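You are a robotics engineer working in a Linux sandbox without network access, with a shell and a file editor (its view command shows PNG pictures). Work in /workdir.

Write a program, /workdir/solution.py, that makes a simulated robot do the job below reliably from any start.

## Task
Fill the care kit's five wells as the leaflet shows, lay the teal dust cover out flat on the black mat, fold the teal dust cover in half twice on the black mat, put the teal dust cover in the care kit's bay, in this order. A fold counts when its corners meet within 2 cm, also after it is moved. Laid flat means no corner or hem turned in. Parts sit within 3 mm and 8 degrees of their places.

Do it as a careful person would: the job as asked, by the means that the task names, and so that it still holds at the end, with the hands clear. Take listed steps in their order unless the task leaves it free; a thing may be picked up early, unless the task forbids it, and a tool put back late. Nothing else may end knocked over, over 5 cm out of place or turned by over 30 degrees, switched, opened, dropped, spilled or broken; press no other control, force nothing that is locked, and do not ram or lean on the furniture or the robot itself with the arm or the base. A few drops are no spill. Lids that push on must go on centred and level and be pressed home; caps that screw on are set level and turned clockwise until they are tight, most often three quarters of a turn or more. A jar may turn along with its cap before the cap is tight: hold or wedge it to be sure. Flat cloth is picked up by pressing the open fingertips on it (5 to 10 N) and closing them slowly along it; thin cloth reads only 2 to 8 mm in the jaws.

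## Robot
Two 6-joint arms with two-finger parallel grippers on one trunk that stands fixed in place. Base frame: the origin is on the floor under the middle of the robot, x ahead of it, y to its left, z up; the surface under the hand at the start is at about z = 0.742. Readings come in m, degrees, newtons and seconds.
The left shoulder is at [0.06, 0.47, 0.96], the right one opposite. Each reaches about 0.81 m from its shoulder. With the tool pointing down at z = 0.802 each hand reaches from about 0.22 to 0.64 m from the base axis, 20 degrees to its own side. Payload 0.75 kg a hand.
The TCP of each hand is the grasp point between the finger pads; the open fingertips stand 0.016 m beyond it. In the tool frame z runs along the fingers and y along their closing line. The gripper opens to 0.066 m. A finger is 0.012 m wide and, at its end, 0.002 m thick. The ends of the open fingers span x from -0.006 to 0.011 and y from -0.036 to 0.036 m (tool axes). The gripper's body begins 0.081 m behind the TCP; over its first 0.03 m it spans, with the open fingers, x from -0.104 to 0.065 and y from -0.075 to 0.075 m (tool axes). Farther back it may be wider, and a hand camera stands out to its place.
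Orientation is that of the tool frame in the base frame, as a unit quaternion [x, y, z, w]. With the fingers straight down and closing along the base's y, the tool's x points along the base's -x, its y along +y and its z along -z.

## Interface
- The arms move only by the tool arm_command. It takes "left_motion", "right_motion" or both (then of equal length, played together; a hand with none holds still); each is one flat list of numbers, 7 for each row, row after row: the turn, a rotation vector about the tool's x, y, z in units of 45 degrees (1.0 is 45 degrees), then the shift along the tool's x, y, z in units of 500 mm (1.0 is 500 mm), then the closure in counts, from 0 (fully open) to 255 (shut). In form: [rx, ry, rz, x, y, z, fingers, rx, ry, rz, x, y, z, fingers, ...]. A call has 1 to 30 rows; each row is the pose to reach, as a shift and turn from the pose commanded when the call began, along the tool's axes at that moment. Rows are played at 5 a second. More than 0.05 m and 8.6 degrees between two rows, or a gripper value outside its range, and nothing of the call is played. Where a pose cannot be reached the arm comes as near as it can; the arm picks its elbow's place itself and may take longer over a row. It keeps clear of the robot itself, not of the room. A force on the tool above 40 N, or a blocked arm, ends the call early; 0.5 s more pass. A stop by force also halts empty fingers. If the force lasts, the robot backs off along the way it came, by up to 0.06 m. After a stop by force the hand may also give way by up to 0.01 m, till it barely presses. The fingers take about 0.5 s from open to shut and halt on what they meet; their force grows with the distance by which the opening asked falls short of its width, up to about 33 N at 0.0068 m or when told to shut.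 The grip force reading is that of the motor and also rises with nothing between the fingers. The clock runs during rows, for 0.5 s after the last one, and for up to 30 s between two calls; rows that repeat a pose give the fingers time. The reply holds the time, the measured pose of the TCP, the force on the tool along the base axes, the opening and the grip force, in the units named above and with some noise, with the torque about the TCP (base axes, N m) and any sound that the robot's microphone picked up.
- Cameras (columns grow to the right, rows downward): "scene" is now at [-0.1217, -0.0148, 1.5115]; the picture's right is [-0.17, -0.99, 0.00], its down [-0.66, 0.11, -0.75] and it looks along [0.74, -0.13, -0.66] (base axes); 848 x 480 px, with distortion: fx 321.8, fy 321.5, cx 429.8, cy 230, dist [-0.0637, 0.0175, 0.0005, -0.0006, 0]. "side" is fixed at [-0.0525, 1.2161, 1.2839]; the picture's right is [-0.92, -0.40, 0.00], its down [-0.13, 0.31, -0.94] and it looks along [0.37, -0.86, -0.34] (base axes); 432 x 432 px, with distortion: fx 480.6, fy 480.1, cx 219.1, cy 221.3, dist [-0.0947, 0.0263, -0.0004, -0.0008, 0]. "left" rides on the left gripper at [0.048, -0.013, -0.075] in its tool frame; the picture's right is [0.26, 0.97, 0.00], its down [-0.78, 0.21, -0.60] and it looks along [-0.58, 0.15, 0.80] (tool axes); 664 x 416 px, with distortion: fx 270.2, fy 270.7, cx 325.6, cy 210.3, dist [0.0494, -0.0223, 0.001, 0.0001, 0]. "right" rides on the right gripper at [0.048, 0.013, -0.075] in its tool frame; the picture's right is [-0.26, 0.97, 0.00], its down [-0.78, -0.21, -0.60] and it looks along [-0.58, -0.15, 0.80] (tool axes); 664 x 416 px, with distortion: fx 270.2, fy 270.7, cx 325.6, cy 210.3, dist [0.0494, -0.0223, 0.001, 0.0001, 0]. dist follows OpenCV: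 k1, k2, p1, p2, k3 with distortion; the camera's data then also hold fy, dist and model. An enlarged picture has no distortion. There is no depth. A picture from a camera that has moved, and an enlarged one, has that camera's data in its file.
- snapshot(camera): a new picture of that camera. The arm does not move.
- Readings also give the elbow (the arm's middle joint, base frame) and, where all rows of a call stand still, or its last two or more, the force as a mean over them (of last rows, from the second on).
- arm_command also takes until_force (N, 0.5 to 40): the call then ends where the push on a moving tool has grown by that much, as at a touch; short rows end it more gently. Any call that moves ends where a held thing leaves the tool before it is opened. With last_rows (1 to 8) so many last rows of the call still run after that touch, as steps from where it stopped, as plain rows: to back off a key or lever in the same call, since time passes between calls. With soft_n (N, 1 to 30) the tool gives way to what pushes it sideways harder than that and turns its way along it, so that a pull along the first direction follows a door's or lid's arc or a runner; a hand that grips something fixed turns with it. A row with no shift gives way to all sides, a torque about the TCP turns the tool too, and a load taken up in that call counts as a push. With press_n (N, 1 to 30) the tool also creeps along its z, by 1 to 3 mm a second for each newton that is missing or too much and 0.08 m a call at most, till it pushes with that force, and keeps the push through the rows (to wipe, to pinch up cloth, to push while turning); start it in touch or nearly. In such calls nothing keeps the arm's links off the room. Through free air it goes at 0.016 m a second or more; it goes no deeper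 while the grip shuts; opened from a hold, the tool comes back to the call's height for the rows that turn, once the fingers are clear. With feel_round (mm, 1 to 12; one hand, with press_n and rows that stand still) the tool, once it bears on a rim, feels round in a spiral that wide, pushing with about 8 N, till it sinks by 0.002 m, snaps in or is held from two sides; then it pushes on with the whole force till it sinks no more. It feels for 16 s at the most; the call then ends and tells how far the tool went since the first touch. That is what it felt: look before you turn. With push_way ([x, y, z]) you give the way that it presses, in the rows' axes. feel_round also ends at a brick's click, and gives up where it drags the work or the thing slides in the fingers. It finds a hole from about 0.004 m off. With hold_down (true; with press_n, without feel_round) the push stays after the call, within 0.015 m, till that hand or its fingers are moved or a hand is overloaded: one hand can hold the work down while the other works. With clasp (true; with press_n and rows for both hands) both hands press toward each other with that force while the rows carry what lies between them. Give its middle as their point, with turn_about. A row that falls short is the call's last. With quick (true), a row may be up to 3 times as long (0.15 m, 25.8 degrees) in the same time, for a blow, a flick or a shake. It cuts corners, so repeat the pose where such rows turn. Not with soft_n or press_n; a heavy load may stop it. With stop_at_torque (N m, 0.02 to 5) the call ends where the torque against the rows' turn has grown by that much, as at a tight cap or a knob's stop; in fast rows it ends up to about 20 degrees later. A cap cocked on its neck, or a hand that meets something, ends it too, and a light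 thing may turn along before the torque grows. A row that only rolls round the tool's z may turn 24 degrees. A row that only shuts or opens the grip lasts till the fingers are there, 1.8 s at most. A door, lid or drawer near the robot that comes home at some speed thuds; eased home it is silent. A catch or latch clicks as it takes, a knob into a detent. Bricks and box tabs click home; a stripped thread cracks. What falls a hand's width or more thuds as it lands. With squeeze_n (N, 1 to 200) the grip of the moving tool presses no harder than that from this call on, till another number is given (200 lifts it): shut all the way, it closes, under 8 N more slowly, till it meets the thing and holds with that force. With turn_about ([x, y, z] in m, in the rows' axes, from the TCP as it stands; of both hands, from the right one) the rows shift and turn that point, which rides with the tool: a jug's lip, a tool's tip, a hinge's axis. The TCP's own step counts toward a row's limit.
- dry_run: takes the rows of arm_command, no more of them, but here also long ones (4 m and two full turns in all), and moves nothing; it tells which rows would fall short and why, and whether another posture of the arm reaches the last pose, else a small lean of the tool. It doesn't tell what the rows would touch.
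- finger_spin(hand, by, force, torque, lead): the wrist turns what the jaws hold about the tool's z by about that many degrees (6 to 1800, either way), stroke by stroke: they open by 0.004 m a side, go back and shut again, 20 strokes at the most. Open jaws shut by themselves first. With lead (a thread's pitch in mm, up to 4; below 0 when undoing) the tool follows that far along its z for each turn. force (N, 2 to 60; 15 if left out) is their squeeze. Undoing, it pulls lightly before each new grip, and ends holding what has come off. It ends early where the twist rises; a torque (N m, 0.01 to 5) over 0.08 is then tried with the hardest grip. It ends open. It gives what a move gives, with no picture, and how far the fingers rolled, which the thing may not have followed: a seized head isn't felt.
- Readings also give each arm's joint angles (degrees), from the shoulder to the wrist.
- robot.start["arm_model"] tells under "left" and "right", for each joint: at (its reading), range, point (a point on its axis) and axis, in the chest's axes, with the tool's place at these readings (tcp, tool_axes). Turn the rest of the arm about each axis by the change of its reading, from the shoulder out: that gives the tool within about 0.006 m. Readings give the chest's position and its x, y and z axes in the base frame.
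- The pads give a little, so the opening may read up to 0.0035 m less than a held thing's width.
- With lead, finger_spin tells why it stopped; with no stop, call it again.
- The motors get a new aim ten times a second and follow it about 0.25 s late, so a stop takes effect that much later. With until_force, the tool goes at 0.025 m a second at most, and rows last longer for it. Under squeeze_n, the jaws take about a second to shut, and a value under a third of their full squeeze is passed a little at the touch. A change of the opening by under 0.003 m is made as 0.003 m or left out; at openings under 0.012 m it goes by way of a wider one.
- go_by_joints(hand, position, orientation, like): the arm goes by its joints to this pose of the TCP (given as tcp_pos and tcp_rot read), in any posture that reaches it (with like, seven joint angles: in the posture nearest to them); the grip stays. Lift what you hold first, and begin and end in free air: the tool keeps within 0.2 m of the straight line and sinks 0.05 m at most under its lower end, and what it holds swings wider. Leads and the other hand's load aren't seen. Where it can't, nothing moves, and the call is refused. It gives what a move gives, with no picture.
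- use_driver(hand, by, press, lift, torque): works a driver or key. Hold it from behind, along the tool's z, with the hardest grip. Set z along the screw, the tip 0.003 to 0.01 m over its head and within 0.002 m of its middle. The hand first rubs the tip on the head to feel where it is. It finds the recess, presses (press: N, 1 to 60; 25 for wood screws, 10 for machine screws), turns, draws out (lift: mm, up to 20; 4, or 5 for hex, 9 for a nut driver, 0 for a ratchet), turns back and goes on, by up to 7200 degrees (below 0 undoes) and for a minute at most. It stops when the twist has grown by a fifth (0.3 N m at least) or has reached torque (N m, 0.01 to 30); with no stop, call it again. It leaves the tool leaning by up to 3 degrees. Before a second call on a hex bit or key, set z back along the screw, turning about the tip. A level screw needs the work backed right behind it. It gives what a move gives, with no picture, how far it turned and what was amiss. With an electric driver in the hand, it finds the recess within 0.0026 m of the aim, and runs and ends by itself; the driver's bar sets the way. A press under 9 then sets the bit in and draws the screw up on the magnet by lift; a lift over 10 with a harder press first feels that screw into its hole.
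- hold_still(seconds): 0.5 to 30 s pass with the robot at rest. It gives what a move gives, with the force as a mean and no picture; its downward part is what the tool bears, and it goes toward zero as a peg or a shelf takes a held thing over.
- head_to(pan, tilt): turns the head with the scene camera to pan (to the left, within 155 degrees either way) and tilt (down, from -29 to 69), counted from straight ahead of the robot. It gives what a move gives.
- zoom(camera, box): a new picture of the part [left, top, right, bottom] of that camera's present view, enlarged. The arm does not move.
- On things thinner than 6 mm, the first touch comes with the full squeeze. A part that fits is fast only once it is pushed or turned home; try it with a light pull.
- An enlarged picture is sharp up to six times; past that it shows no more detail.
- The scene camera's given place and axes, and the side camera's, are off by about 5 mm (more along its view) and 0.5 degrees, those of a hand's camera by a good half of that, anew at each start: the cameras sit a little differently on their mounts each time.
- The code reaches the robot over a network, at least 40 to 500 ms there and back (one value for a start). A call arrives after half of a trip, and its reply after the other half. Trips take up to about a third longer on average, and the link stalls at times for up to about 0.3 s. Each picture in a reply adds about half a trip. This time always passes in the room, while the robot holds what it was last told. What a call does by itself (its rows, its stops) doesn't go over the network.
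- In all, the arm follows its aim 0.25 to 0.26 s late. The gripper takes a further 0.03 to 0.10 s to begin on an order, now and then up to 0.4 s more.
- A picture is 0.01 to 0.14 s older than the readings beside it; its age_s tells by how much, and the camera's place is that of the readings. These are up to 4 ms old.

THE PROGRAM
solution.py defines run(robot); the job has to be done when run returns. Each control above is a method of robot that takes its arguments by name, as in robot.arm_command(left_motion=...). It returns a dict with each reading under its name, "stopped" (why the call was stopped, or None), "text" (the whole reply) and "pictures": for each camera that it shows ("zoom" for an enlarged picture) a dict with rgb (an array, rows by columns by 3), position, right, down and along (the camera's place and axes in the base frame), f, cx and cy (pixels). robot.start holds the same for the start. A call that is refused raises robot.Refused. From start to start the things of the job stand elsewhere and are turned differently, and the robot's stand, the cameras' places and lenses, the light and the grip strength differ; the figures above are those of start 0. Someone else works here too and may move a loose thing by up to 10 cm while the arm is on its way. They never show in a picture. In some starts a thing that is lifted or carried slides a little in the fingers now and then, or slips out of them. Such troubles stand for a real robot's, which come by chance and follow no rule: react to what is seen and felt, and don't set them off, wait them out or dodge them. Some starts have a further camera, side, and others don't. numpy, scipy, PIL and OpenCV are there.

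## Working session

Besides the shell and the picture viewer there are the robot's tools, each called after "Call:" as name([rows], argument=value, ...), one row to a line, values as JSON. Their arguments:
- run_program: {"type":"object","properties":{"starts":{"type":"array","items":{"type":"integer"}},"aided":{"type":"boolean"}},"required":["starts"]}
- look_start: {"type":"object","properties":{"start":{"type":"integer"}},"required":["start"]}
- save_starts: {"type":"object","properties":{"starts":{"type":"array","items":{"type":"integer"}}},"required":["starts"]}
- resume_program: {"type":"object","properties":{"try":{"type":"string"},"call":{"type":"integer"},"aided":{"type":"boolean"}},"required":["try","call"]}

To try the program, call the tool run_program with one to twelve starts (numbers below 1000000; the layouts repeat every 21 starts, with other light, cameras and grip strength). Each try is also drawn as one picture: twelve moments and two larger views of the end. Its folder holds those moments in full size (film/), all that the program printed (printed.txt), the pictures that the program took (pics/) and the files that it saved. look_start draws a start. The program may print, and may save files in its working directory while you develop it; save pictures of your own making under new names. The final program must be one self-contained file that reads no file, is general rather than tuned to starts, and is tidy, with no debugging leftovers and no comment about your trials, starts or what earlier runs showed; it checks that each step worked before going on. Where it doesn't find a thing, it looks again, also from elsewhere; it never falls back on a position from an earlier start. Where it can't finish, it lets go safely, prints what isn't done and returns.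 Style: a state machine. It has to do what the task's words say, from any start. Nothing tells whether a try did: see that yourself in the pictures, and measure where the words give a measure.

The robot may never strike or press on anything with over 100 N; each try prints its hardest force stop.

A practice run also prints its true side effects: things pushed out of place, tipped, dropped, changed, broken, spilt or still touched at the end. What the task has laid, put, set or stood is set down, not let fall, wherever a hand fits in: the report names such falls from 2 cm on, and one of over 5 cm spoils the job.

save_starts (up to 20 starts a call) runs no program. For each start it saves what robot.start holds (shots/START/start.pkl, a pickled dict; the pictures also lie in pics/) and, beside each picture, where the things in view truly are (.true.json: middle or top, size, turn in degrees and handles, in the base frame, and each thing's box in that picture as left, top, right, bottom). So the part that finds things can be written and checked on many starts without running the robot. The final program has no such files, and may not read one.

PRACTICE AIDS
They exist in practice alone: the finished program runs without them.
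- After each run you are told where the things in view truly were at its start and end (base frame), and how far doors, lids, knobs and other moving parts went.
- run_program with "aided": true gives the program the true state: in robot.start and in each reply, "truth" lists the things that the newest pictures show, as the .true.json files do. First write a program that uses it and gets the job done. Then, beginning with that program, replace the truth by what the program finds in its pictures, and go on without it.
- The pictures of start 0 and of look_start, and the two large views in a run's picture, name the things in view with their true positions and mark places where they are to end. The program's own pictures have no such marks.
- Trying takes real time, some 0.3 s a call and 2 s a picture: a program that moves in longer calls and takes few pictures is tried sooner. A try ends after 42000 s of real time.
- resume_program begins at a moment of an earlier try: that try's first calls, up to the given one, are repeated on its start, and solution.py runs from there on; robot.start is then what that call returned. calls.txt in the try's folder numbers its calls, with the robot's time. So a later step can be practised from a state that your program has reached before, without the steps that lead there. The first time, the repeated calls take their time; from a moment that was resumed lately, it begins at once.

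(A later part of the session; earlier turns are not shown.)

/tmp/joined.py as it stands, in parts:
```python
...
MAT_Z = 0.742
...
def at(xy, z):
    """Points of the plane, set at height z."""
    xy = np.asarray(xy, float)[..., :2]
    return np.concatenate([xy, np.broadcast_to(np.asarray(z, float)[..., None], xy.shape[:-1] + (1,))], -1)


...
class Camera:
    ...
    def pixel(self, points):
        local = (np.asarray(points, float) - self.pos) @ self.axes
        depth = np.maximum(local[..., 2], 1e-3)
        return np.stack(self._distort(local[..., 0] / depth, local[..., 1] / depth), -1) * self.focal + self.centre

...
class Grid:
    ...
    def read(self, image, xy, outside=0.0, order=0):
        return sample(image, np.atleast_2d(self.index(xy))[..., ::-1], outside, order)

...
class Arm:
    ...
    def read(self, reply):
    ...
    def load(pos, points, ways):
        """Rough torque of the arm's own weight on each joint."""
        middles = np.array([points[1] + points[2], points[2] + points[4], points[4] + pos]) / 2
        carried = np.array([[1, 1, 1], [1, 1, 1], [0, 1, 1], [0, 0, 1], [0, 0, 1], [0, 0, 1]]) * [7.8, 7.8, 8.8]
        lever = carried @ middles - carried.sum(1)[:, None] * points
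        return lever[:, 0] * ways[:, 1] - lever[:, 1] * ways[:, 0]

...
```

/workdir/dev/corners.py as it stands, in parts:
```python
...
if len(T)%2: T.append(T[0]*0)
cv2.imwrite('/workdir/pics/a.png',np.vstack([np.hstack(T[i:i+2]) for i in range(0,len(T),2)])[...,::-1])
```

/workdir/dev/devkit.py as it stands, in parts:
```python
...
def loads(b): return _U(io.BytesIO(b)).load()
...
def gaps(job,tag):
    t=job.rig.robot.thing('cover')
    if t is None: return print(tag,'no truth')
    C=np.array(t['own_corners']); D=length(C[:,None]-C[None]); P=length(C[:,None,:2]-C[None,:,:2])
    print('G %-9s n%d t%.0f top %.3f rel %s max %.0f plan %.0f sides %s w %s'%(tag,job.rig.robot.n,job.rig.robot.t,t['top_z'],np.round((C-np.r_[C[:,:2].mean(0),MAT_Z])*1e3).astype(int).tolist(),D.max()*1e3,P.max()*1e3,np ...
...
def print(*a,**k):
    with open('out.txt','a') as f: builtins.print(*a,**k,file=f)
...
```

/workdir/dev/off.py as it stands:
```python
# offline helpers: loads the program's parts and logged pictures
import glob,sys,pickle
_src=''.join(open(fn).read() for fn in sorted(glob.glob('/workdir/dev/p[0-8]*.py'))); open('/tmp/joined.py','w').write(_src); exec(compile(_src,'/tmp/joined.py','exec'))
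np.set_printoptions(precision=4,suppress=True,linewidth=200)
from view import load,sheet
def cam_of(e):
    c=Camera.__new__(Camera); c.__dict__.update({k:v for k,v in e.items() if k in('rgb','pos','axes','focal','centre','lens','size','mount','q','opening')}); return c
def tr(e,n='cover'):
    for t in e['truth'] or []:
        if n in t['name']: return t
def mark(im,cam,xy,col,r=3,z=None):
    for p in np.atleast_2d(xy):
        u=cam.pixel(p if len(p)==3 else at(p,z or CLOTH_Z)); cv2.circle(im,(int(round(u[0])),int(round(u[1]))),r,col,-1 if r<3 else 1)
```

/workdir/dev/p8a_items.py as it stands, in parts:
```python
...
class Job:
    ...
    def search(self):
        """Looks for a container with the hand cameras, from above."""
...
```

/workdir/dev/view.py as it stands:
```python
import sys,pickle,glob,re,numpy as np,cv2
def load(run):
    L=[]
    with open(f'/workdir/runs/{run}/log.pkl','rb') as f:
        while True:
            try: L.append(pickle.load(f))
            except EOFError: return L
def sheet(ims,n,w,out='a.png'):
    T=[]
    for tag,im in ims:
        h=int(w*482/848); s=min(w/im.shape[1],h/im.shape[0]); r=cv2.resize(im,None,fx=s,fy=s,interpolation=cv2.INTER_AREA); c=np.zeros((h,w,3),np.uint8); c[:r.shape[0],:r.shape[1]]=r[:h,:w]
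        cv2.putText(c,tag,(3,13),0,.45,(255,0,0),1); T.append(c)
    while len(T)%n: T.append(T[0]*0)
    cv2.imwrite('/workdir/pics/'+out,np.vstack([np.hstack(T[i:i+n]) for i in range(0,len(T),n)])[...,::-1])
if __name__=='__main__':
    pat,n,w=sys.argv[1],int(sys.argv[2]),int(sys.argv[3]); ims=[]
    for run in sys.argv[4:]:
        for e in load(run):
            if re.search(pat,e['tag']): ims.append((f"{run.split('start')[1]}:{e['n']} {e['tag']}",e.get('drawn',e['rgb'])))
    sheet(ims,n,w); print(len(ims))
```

```bash
cd /workdir; for s in 0 2 3 4 6 7 9 10 12 13 16 1; do echo "== $s"; grep -E '^F (flat|ridge|hanging|strip|shut|top|mat|bay)|CYCLE|shut tip' runs/097_start$s/out.txt | cut -c1-140; done
```

```text
== 0
CYCLE 0.05
F flat z [ 1  7  1 14] sides [304 425 313 435]
F ridge  across [-137, 133, -135, 126] along [-13, -16, 52, 49] z [ 1  7  1 17] [2.1, 1.9] [0, 0]
F hanging near [ 3 20  1] far [ 2 14 -7] z [39 38 34 41] [2.1, 1.9]
F strip   near [6 3 2] far [4 5 1] z [-4 -6  2  1] [2.3, 2.1]
F shut    [[24, 15, 36], [20, 11, 27]] tip [-14.   5.] [2.1, 0.0]
CYCLE 0.026
F flat z [ 6 16  2  5] sides [310 417 309 436]
F ridge  across [-118, 146, -133, 134] along [-23, -12, 24, 32] z [ 5 17  1  4] [2.7, 2.1] [0, 0]
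F hanging near [-15  43  20] far [-8 23 -1] z [51 31 37 38] [2.7, 2.1]
F strip   near [-16 -29  15] far [-12  15   0] z [ -1 -16   1   1] [2.9, 2.1]
F shut    [[-4, 5, 9], [0, 22, -9]] tip [-14.   6.] [2.7, 2.7]
CYCLE 0.05
== 2
CYCLE 0.05
F flat z [ 1 14  1  5] sides [307 419 309 437]
F ridge  across [-136, 128, -133, 136] along [-22, -17, 53, 54] z [ 1 17  1  3] [2.5, 2.0] [10, 0]
F hanging near [-4 12 -3] far [-2 10  6] z [33 36 39 33] [2.5, 2.0]
F strip   near [-5  5  6] far [-3  3  3] z [-13 -19   4   1] [2.2, 2.0]
F shut    [[7, -10, 1], [-3, 20, -13]] tip [-15.   4.] [2.5, 0.0]
== 3
CYCLE 0.05
F flat z [ 3 18  1 14] sides [304 418 300 435]
CYCLE 0.026
F flat z [ 3 20  1 15] sides [306 422 299 438]
F ridge  across [-135, 126, -132, 134] along [-19, -11, 26, 29] z [ 3 21  1 10] [2.3, 2.3] [0, 0]
F hanging near [-9 23 -8] far [-3 16  5] z [38 46 41 36] [2.3, 2.1]
F strip   near [-8  5 10] far [-4 19  0] z [ -6 -16   1   1] [2.3, 2.3]
F shut    [[13, 15, 24], [20, -7, 4]] tip [-14.   3.] [2.3, 1.4]
CYCLE 0.05
== 4
CYCLE 0.05
F flat z [ 8 16  1  9] sides [301 405 310 434]
F ridge  across [-119, 124, -137, 131] along [-25, 4, 41, 53] z [ 7 16  1 12] [2.7, 1.9] [0, 0]
F hanging near [-27  23   5] far [-11   9  -4] z [51 46 30 34] [2.7, 1.9]
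F strip   near [-26  -1  17] far [-8 12  0] z [  1 -16   1   1] [2.7, 1.9]
F shut    [[10, 8, 21], [21, 18, -1]] tip [-14.   4.] [2.7, 1.4]
CYCLE 0.026
== 6
CYCLE 0.026
F flat z [ 1  9  1 11] sides [306 420 309 436]
F ridge  across [-135, 136, -133, 130] along [-12, -17, 35, 31] z [ 1  7  1 14] [2.2, 2.0] [0, 0]
F hanging near [ 7 33  7] far [ 2 16 -5] z [45 38 33 38] [2.2, 2.1]
F strip   near [ 2 -1  6] far [ 4 13  0] z [ -7 -13   1   1] [2.3, 2.2]
F shut    [[11, -3, 8], [4, -6, 3]] tip [-13.   3.] [2.3, 0.0]
CYCLE 0.05
== 7
CYCLE 0.026
F flat z [ 8 17  1  1] sides [304 422 312 431]
F ridge  across [-136, 125, -123, 138] along [-13, -16, 27, 21] z [ 8 18  1  1] [2.2, 10.3] [0, 0]
F hanging near [ 1 30 -8] far [ 5 15 15] z [34 42 46 31] [2.2, 9.8]
F strip   near [-2  7 28] far [  5 -11  -1] z [  8 -20   2   3] [2.2, 9.4]
F shut    [[28, -1, 44], [19, 2, 0]] tip [-15.   3.] [2.2, 0.0]
CYCLE 0.05
F flat z [ 5 17  1  1] sides [294 427 294 436]
F ridge  across [-136, 114, -134, 134] along [-20, -10, 52, 59] z [ 6 19  1  1] [2.3, 1.9] [0, 0]
F hanging near [-10  20 -16] far [-12   2   1] z [35 51 32 31] [2.2, 1.8]
F strip   near [-13  17  17] far [-4  9 -2] z [ -3 -20   1   3] [2.3, 1.8]
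F shut    [[22, 12, 30], [17, -7, 2]] tip [-14.   4.] [2.2, 0.0]
CYCLE 0.026
== 9
CYCLE 0.05
== 10
CYCLE 0.026
F flat z [ 5 13  2  7] sides [306 424 311 436]
F ridge  across [-134, 129, -134, 134] along [-16, -15, 31, 33] z [ 5 17  3 11] [2.0, 2.0] [0, 0]
F hanging near [ 0 23 -6] far [-1 13 -4] z [38 44 33 37] [2.0, 2.0]
F strip   near [ 0  2 11] far [-2 13  2] z [ -1 -12   3   1] [2.0, 2.0]
F shut    [[19, 14, 29], [9, -3, 6]] tip [-14.   4.] [2.0, 1.0]
CYCLE 0.05
== 12
CYCLE 0.05
F flat z [1 4 1 4] sides [316 410 311 437]
F ridge  across [-124, 142, -134, 136] along [-24, -11, 53, 59] z [1 4 1 3] [11.3, 2.1] [0, 0]
F hanging near [-16  23  21] far [ 1 13  3] z [57 36 31 28] [2.6, 2.1]
F strip   near [-14 -25   9] far [-9 19 -9] z [-12 -21   2  11] [4.0, 2.2]
F shut    [[-1, 9, 12], [10, 3, -1]] tip [-15.   5.] [2.7, 1.8]
CYCLE 0.026
F flat z [1 3 4 8] sides [312 416 307 438]
F ridge  across [-135, 135, -133, 135] along [-14, -20, 34, 28] z [1 7 4 2] [2.5, 2.4] [0, 0]
F hanging near [ 4 24  2] far [ 4 10  1] z [42 40 35 34] [2.5, 2.3]
F strip   near [4 5 5] far [6 0 3] z [ -6 -11   4   1] [2.5, 2.4]
F shut    [[18, 12, 34], [6, -6, 4]] tip [-15.   4.] [2.5, 2.0]
CYCLE 0.05
== 13
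CYCLE 0.026
F flat z [1 1 1 5] sides [312 421 313 437]
F ridge  across [-134, 135, -138, 137] along [-17, -15, 33, 35] z [1 1 1 2] [2.3, 2.6] [0, 0]
F hanging near [ 3 15 -2] far [4 6 5] z [39 41 35 30] [2.3, 2.3]
F strip   near [7 6 2] far [6 0 2] z [-7 -9  3  1] [2.1, 2.3]
F shut    [[10, 6, 16], [-6, 15, 2]] tip [-14.   2.] [2.3, 0.0]
CYCLE 0.05
F flat z [7 1 7 8] sides [313 424 312 434]
CYCLE 0.026
F flat z [7 2 7 8] sides [310 433 268 436]
F ridge  across [-120, 119, -135, 133] along [-15, -17, 22, 21] z [ 7  1  7 12] [2.3, 2.1] [0, 0]
F hanging near [-4 31  9] far [ 1 21 -3] z [58 49 29 32] [2.1, 2.1]
F strip   near [ 3  3 13] far [ 4 10  4] z [  3 -10   5   1] [2.1, 2.3]
F shut    [[77, -53, 3], [16, 7, 22]] tip [-14.   3.] [2.1, 0.5]
CYCLE 0.05
== 16
CYCLE 0.026
F flat z [9 1 7 2] sides [304 421 314 431]
F ridge  across [-132, 133, -134, 134] along [-14, -12, 25, 25] z [8 0 5 1] [2.4, 2.2] [0, 0]
F hanging near [-4 22 -1] far [ 0 21 -3] z [43 44 34 37] [2.2, 1.9]
F strip   near [0 6 4] far [ 0 14  1] z [5 1 7 6] [2.4, 2.2]
F shut    [[15, -1, 19], [19, -2, 15]] tip [-14.   5.] [2.2, 0.0]
CYCLE 0.05
== 1
CYCLE 0.026
F flat z [1 1 2 1] sides [315 431 312 436]
F ridge  across [-136, 136, -135, 138] along [-14, -14, 25, 24] z [1 1 2 1] [2.4, 1.9] [0, 0]
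F hanging near [-1 20  1] far [-1 10  0] z [34 33 33 33] [2.2, 1.9]
F strip   near [0 4 1] far [-2 18  0] z [-7 -8  1  1] [2.2, 2.2]
F shut    [[21, 14, 34], [17, 12, 27]] tip [-15.   4.] [2.2, 1.7]
CYCLE 0.05
F flat z [1 1 1 1] sides [314 413 308 438]
F ridge  across [-123, 130, -134, 139] along [-22, -20, 51, 48] z [1 1 1 3] [2.9, 1.9] [0, 0]
F hanging near [-3  3  7] far [7 4 2] z [42 35 31 29] [2.6, 1.9]
F strip   near [-3 -8  3] far [-1 17 -4] z [ -9 -12   1   5] [3.6, 1.9]
F shut    [[20, 4, 26], [30, 12, 35]] tip [-14.   6.] [2.9, 2.6]
CYCLE 0.026
```

```bash
cd /workdir/dev; cat > cur.py <<'E'
from off import *
ims=[]
for run in sys.argv[1:]:
    L=load(run); T=open(f'/workdir/runs/{run}/out.txt').read().split('\n')
    ns=[int(l.split()[3]) for l in T if l.startswith('== STATE smooth')][:1]
    for n in ns:
        a=[e for e in L if e['tag']=='inspect' and e['n']<=n][-1]; b=[e for e in L if e['tag']=='inspect' and e['n']>n][0]
        C=np.array(tr(a)['own_corners']); far=np.argsort(-C[:,0])[:2]
        row=[]
        for k in far:
            for e in (a,b):
                cam=cam_of(e); u=cam.pixel(at(C[k,:2]-[.012,0],MAT_Z)).astype(int); z=np.array(tr(e)['own_corners'])[k,2]
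                im=cv2.getRectSubPix(e['rgb'],(90,70),(float(u[0]),float(u[1]))); im=cv2.resize(im,None,fx=2.4,fy=2.4,interpolation=cv2.INTER_CUBIC)
                cv2.putText(im,'%s z%.0f'%(run[9:],(z-MAT_Z)*1e3),(3,13),0,.5,(255,255,0),1); row.append(im)
        ims.append(np.hstack(row))
ims+= [ims[0]*0]*(len(ims)%2)
cv2.imwrite('/workdir/pics/a.png',np.vstack([np.hstack(ims[i:i+2]) for i in range(0,len(ims),2)])[...,::-1])
E
python3 cur.py 097_start{0,2,3,4,6,7,10,12,13,16,1}; grep -h "flat?" ../runs/097_start{2,3,9,16}/out.txt | cut -c1-120; grep -h -E "^F (near|eye|under)" ../runs/097_start{0,6,13,16}/out.txt | cut -c1-130
```

```text
flat? 1.005 [ 0.014 -0.021  0.004 -0.007] [ 0.001  0.009 -0.014  0.001] [0.183 0.238]
flat? 1.004 [ 0.013 -0.023  0.004 -0.006] [ 0.002  0.012 -0.009  0.002] [0.185 0.238]
flat? 1.034 [ 0.019 -0.012  0.021 -0.005] [ 0.012  0.001 -0.006  0.003] [0.194 0.228]
flat? 1.034 [ 0.017 -0.012  0.019 -0.003] [ 0.013 -0.    -0.006  0.004] [0.194 0.227]
flat? 0.989 [ 0.02  -0.039  0.003 -0.013] [ 0.002  0.002 -0.034  0.001] [0.189 0.241]
flat? 1.011 [ 0.011 -0.025  0.022 -0.01 ] [ 0.002 -0.008  0.001  0.001] [0.181 0.217]
flat? 1.009 [ 0.009 -0.028  0.02  -0.009] [ 0.003 -0.007 -0.006  0.001] [0.18  0.218]
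flat? 1.02 [ 0.02  -0.022  0.009 -0.007] [0.    0.004 0.006 0.002] [0.187 0.229]
flat? 1.034 [ 0.021 -0.022  0.021 -0.006] [-0.     0.002  0.001  0.006] [0.186 0.228]
flat? 0.989 [ 0.02  -0.03   0.006 -0.013] [ 0.     0.007 -0.008  0.009] [0.175 0.226]
flat? 1.01 [ 0.022 -0.02   0.007 -0.009] [ 0.002  0.006 -0.004  0.006] [0.176 0.238]
flat? 1.012 [ 0.022 -0.022  0.006 -0.009] [ 0.002 -0.001 -0.011  0.006] [0.175 0.238]
flat? 1.019 [ 0.022 -0.014  0.007 -0.006] [ 0.001  0.011 -0.009  0.004] [0.178 0.246]
flat? 1.021 [ 0.022 -0.017  0.007 -0.006] [ 0.001 -0.001 -0.01   0.005] [0.176 0.246]
flat? 1.005 [ 0.015 -0.03   0.015 -0.004] [ 0.003 -0.011 -0.007  0.002] [0.18  0.233]
flat? 1.026 [ 0.014 -0.007  0.016 -0.007] [0.007 0.009 0.002 0.003] [0.164 0.241]
flat? 1.029 [ 0.013 -0.009  0.019 -0.004] [0.008 0.007 0.004 0.003] [0.164 0.241]
F near    [[8, 1, -4], [2, -3, -6], [442, -20, 2], [437, -25, 1]] -guess [ 4. -4.]
F eye     [[10, -14, -4], [5, -16, -6]] tip [-35.  50.] [2.1, 56.3]
F under   [[25, 28, 42], [24, 30, 28]] tip [-20.  19.] [2.1, 58.8]
F near    [[1, -29, -1], [17, 0, -17], [436, -26, 2], [448, -40, 1]] -guess [-2. 10.]
F eye     [[-8, -38, -1], [10, -9, -17]] tip [-34.  50.] [2.7, 57.5]
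F under   [[0, 11, 25], [24, 18, 7]] tip [-21.  20.] [2.7, 57.5]
F near    [[7, -4, -7], [3, -4, -13], [439, -13, 1], [437, -25, 1]] -guess [ 2. -2.]
F eye     [[7, -17, -8], [4, -17, -13]] tip [-34.  48.] [2.3, 57.5]
F under   [[26, 17, 15], [20, 12, 10]] tip [-24.  20.] [2.3, 57.5]
F near    [[10, 0, -7], [3, -6, -9], [445, -3, 3], [438, -4, 1]] -guess [-2. -4.]
F eye     [[9, -13, -7], [2, -19, -9]] tip [-34.  48.] [2.3, 58.2]
F under   [[23, 23, 17], [20, 17, 17]] tip [-20.  20.] [2.3, 58.2]
F near    [[8, -2, 3], [5, -6, -9], [442, 13, 5], [438, 4, 1]] -guess [ -4. -19.]
F eye     [[10, -17, 3], [7, -21, -10]] tip [-35.  51.] [2.1, 58.5]
F under   [[26, 20, 28], [22, 23, 26]] tip [-21.  20.] [2.1, 58.5]
F near    [[6, -3, 5], [7, -7, 1], [438, -10, 7], [438, -26, 5]] -guess [ 1. -4.]
F eye     [[6, -17, 5], [6, -22, 0]] tip [-34.  47.] [2.2, 58.3]
F under   [[26, 11, 24], [35, 11, 21]] tip [-25.  19.] [2.2, 58.3]
```

View /workdir/pics/a.png

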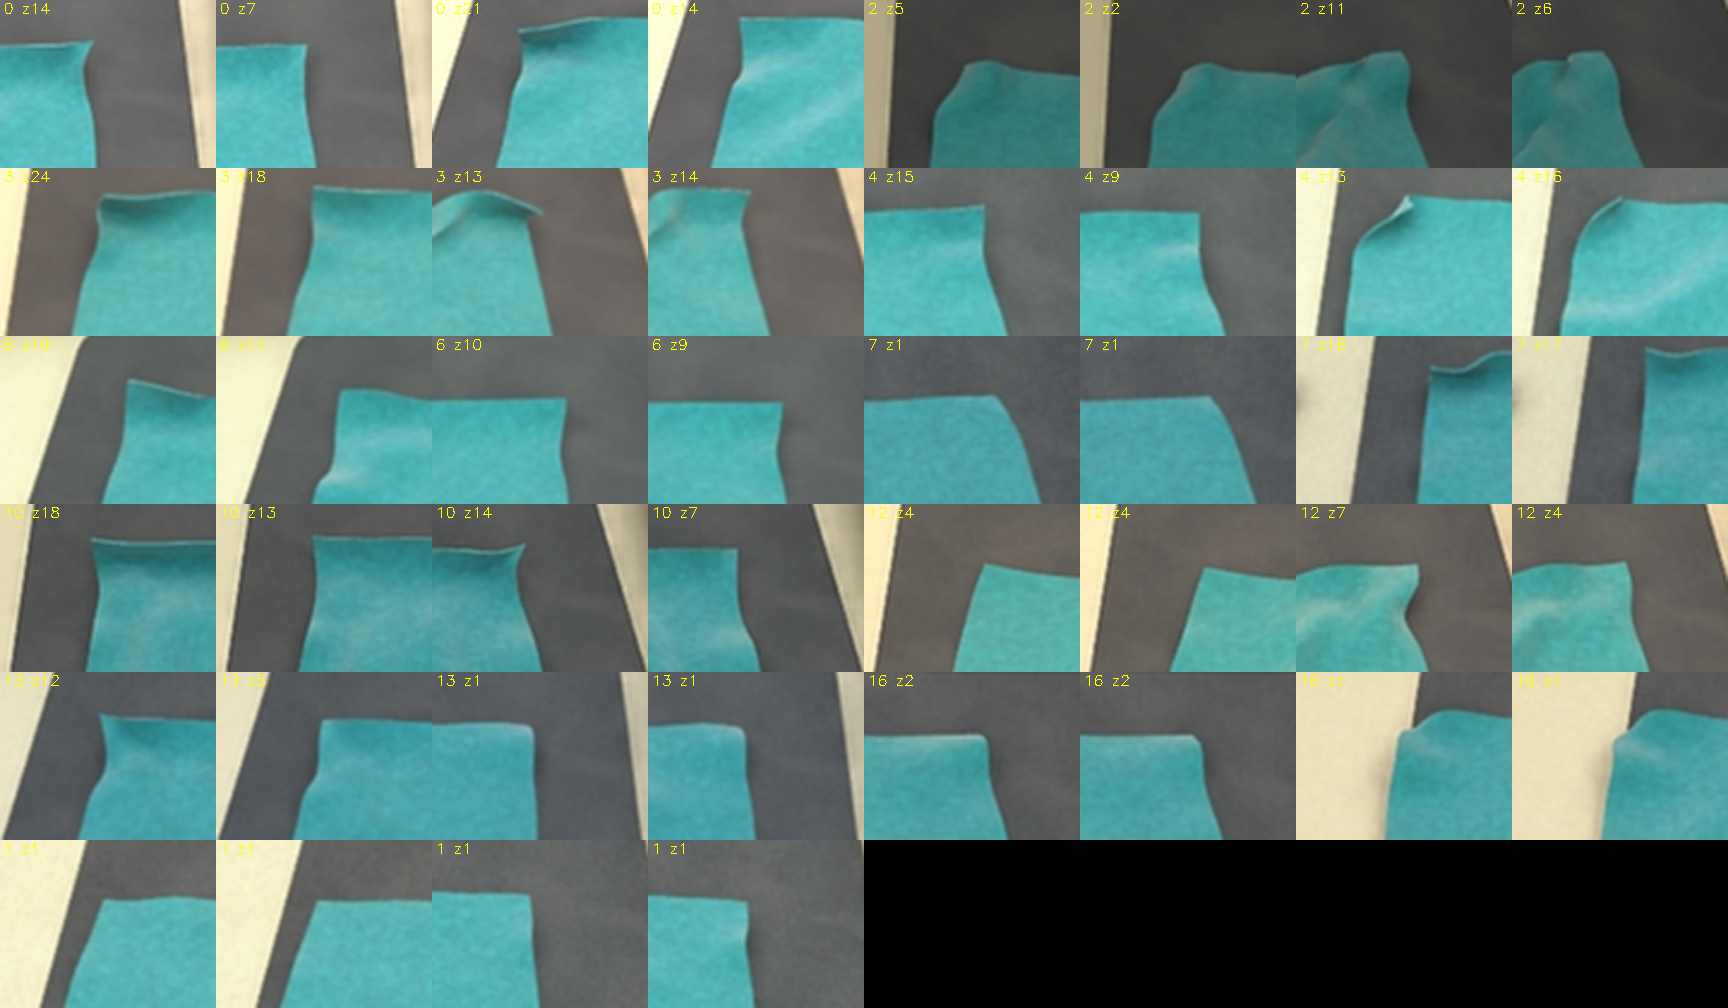

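```bash
cd /workdir/dev; sed -n '488,520p' old_p8_X.txt; cat exp40.py; cd ..; for r in 084 085; do for f in runs/${r}_start*/out.txt; do python3 - $f <<'E'
import sys,re,json,numpy as np
T=open(sys.argv[1]).read().split('\n'); out=[]; laid=False
for l in T:
    if l.startswith(('CYCLE','VAR')): out.append(l[:24])
    if l.startswith('LAID'): laid=True
    if l.startswith('SEE inspect') and laid and 'open' in l:
        laid=False; C=np.array(json.loads(re.search(r'(\[\[.*\]\])',l).group(1))); op=float(l.split('open ')[1][:4])
        if op>.93:
            o=[int(np.argmax(C[:,:2]@v)) for v in ((-1,1),(1,1),(1,-1),(-1,-1))]; C=C[o]
            out.append('z%s hem %.0f'%(((C[:,2]-.742)*1e3).round().astype(int).tolist(),np.linalg.norm(C[1]-C[2])*1e3))
print(sys.argv[1][5:16],*out)
E
done; done; python3 dev/an86b.py | cut -c1-75 | tail -11
```

```text
    def carry_pair(self, steps, speed=0.13):
        """Both hands, pointing toward each other, through steps of (x, y, z, distance between them, dip, roll)."""
        carry(self.rig, {name: [pointing_in(self.rig[name], [x, y + SIDE[name] * apart / 2, z], dip, roll - 90)
                                for x, y, z, apart, dip, roll in steps] for name in HANDS}, speed)

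    def lay_out(self):
        """Draws the cloth taut between the hands, lets it down before the table, and trails it over the edge onto the mat.

        Held by a long hem, it lands flat; held by opposite corners, it lands with a long hem on top.
        """
        rig, (x, y) = self.rig, self.mat.centre + [0, self.span / 2 - 0.206]
        left, right = (rig[name].tip for name in HANDS)
        middle, apart = (left + right) / 2, min(length(left - right), self.span - 0.01)
        self.carry_pair([(middle[0] / 2 + 0.19, (middle[1] + y) / 2, 0.99, apart, 75, 0), (x - 0.13, y, 1.1, apart, 65, 0),
                         (x - 0.21, y, 1.1, apart, 62, 0)])
        while apart < self.span:
            apart = min(apart + 0.02, self.span)
            self.carry_pair([(x - 0.21, y, 1.1, apart, 62, 0)], 0.05)
            reached = length(rig["left"].tip - rig["right"].tip)
            print("   stretch", round(apart, 3), round(reached, 4), rig["left"].force, rig["right"].force)
            if reached < apart - 0.006:
                apart = reached - 0.005
                break
        self.carry_pair([(x - 0.275, y, 1.08, apart, 62, 0), (x - 0.275, y, 1.01, apart, 62, 0)])
        hook("hung", self)
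        short, roll = (0.0, ROLL) if self.span == HEM_SPAN else (0.04, ROLL)
        self.carry_pair([(x + ahead - short * share, y, max(z, MAT_Z + HEIGHT), apart, dip, roll * share) for ahead, z, dip, share in (
            (-0.18, 0.95, 58, 0.15), (-0.08, 0.865, 54, 0.5), (0.02, 0.805, 50, 0.85), (0.075, 0.78, DIP, 1), (0.106, 0.0, DIP, 1))], 0.11)
        hook("laid", self)
        draw_out(rig, HANDS)
        return "inspect"

    # ------------------------------------------------------------ folding and stowing
def run(robot):
    global JOB,ROLL
    spy,job,rig=quick_setup(robot); JOB=job; PICS.clear()
    ROLL=(0,45)[variant('r85')%2]
    job.blocks=dev_blocks(job); clear_items(job); t0=spy.t; n=0
    real=job.lies_flat
    job.lies_flat=None; del job.lies_flat
    flat=Job.lies_flat; Job.lies_flat=lambda s,c: flat(s,c) and s.lays>=3
    drive(job,'inspect',t0+210,('smooth',))
084_start0/
084_start10
084_start14
084_start15
084_start16
084_start19
084_start2/ z[10, 16, 18, 1] hem 412
084_start3/
084_start4/ z[1, 7, 20, 4] hem 410
084_start7/ z[12, 12, 12, 1] hem 428
084_start8/
084_start9/ z[2, 12, 10, 1] hem 420
085_start0/ z[2, 28, 3, 1] hem 419
085_start1/
085_start10 z[1, 23, 13, 13] hem 426
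085_start11 z[1, 8, 12, 1] hem 425 z[1, 5, 23, 1] hem 415 z[1, 16, 14, 1] hem 423
085_start14 z[1, 14, 25, 1] hem 411 z[4, 13, 6, 1] hem 409 z[1, 8, 27, 3] hem 421
085_start15 z[1, 31, 11, 1] hem 421
085_start16 z[1, 5, 2, 1] hem 422 z[7, 19, 14, 13] hem 422
085_start2/ z[1, 1, 13, 21] hem 420
085_start3/
085_start5/
085_start6/ z[1, 14, 1, 1] hem 416 z[1, 23, 14, 16] hem 415
085_start8/
086_start10 flat [-6, 5] z [4, 22, 11, 12] hems 428 417 295 307 ridge [-8, 
086_start12 flat [-17, -2] z [1, 30, 3, 3] hems 437 423 289 313 ridge [1, 7
086_start13 flat [2, 13] z [1, 1, 2, 20] hems 437 426 309 305 ridge [2, 3] 
086_start13 flat [-4, 13] z [5, 1, 1, 14] hems 436 420 313 307 ridge [4, 8]
086_start16 flat [-7, 0] z [1, 14, 1, 9] hems 439 432 308 313 ridge [2, 2] 
086_start16 flat [-4, 8] z [2, 13, 1, 9] hems 433 421 301 311 ridge [-3, -3
086_start2/ flat [-3, 8] z [16, 12, 1, 2] hems 436 425 303 315 ridge [4, 7]
086_start3/ flat [-10, -7] z [12, 14, 16, 9] hems 425 422 313 311 ridge [-1
086_start4/ flat [-7, -2] z [1, 11, 3, 1] hems 437 433 313 309 ridge [-3, 1
086_start6/ flat [-2, 10] z [1, 21, 1, 17] hems 436 424 303 304 ridge [3, 6
086_start7/ flat [5, 5] z [1, 6, 1, 12] hems 432 432 299 313 ridge [4, 5] h
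```

```bash
cd /workdir/dev; cat > insp.py <<'E'
from off import *
ims=[]
for run in sys.argv[3:]:
    for e in load(run):
        if e['tag']=='inspect':
            im=e['rgb'].copy(); cam=cam_of(e); t=tr(e)
            if t:
                for k,c in enumerate(t['own_corners']): mark(im,cam,np.array([c]),[(255,0,0),(255,255,0),(255,0,255),(0,0,255)][k],7)
            ims.append(('%s:%d'%(run[9:],e['n']),im))
sheet(ims[:int(sys.argv[2])],int(sys.argv[1]),1900//int(sys.argv[1]))
E
python3 insp.py 6 36 097_start9 097_start2; grep -E "^hems|STATE (lay_out|trail)|PINCH|missed|LAID" ../runs/097_start9/out.txt | cut -c1-110 | head -50
```

```text
hems []
  PINCH left cost 0.00 [0.3621 0.1862] w 0.056 az -40 tilt 0 [0 0] 0
== STATE trail 20 t 56
  PINCH right cost 1.85 [0.4553 0.0642] w 0.064 az 53 tilt 34 [0 0] 0
== STATE lay_out 30 t 85
LAID [([-9.0, 10.0, -11.0], 1.8), ([1.0, 15.0, -1.0], 1.1)]
hems [np.float64(0.71), np.float64(1.58)]
  PINCH left cost 0.20 [0.3249 0.224 ] w 0.056 az -7 tilt 0 [0 0] 0
  PINCH right cost 2.81 [ 0.5394 -0.0882] w 0.056 az 90 tilt 28 [0 0] 0
== STATE lay_out 53 t 136
LAID [([1.0, 3.0, 20.0], 2.5), ([-0.0, 3.0, 12.0], 1.8)]
hems [np.float64(0.55), np.float64(1.39)]
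  PINCH left cost 0.36 [0.3381 0.3403] w 0.056 az -73 tilt 0 [0 1] 1
  PINCH right cost 0.05 [ 0.288  -0.0549] w 0.064 az 44 tilt 0 [0 0] 0
== STATE lay_out 73 t 182
LAID [([-0.0, 6.0, 16.0], 1.8), ([-1.0, 5.0, -3.0], 1.8)]
hems [np.float64(0.28), np.float64(1.3)]
  PINCH left cost 0.11 [0.3169 0.3376] w 0.064 az -53 tilt 0 [0 0] 0
  PINCH right cost 0.02 [ 0.3063 -0.0765] w 0.064 az 46 tilt 0 [0 0] 0
== STATE lay_out 87 t 223
LAID [([-0.0, 3.0, 17.0], 0.4), ([-0.0, 5.0, -2.0], 1.1)]
hems [np.float64(0.63), np.float64(1.29)]
  PINCH left cost 0.16 [0.302  0.2999] w 0.056 az -67 tilt 0 [0 1] 1
  PINCH right cost 0.00 [ 0.3076 -0.0978] w 0.064 az 52 tilt 0 [0 0] 0
a pinch missed the dust cover
hems [np.float64(1.22), np.float64(1.35)]
  PINCH left cost 2.27 [0.5755 0.3156] w 0.060 az -130 tilt 0 [0 0] 0
  PINCH right cost 8.08 [ 0.5922 -0.0718] w 0.056 az 363 tilt 40 [0 1] 1
== STATE lay_out 112 t 291
LAID [([1.0, 16.0, 8.0], 2.5), ([1.0, 1.0, 8.0], 2.2)]
hems [np.float64(0.63), np.float64(2.74), np.float64(4.85)]
  PINCH right cost 0.01 [ 0.2989 -0.1007] w 0.064 az 49 tilt 0 [0 0] 0
== STATE trail 127 t 332
  PINCH left cost 0.05 [0.4271 0.1089] w 0.056 az -27 tilt 0 [1 0] -1
== STATE lay_out 136 t 359
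LAID [([-3.0, 26.0, 5.0], 2.5), ([1.0, 4.0, -3.0], 1.8)]
hems [np.float64(0.34), np.float64(1.02), np.float64(1.69)]
  PINCH left cost 1.11 [0.5498 0.4041] w 0.055 az -82 tilt 0 [0 0] 0
  PINCH right cost 0.96 [0.3189 0.0752] w 0.064 az 20 tilt 20 [0 0] 0
== STATE lay_out 155 t 408
LAID [([0.0, 12.0, -2.0], 1.8), ([-3.0, 11.0, 9.0], 0.7)]
hems [np.float64(0.77), np.float64(1.07)]
  PINCH left cost 0.70 [0.3837 0.3229] w 0.056 az -13 tilt 0 [1 0] -1
  PINCH right cost 0.02 [ 0.3196 -0.0603] w 0.063 az 45 tilt 0 [0 0] 0
== STATE lay_out 169 t 448
LAID [([1.0, 11.0, 11.0], 2.5), ([-0.0, 4.0, -2.0], 1.8)]
hems [np.float64(0.27), np.float64(1.92)]
  PINCH left cost 0.31 [0.3591 0.362 ] w 0.059 az -65 tilt 0 [0 0] 0
  PINCH right cost 0.03 [ 0.3137 -0.0442] w 0.064 az 45 tilt 0 [0 0] 0
== STATE lay_out 186 t 496
```

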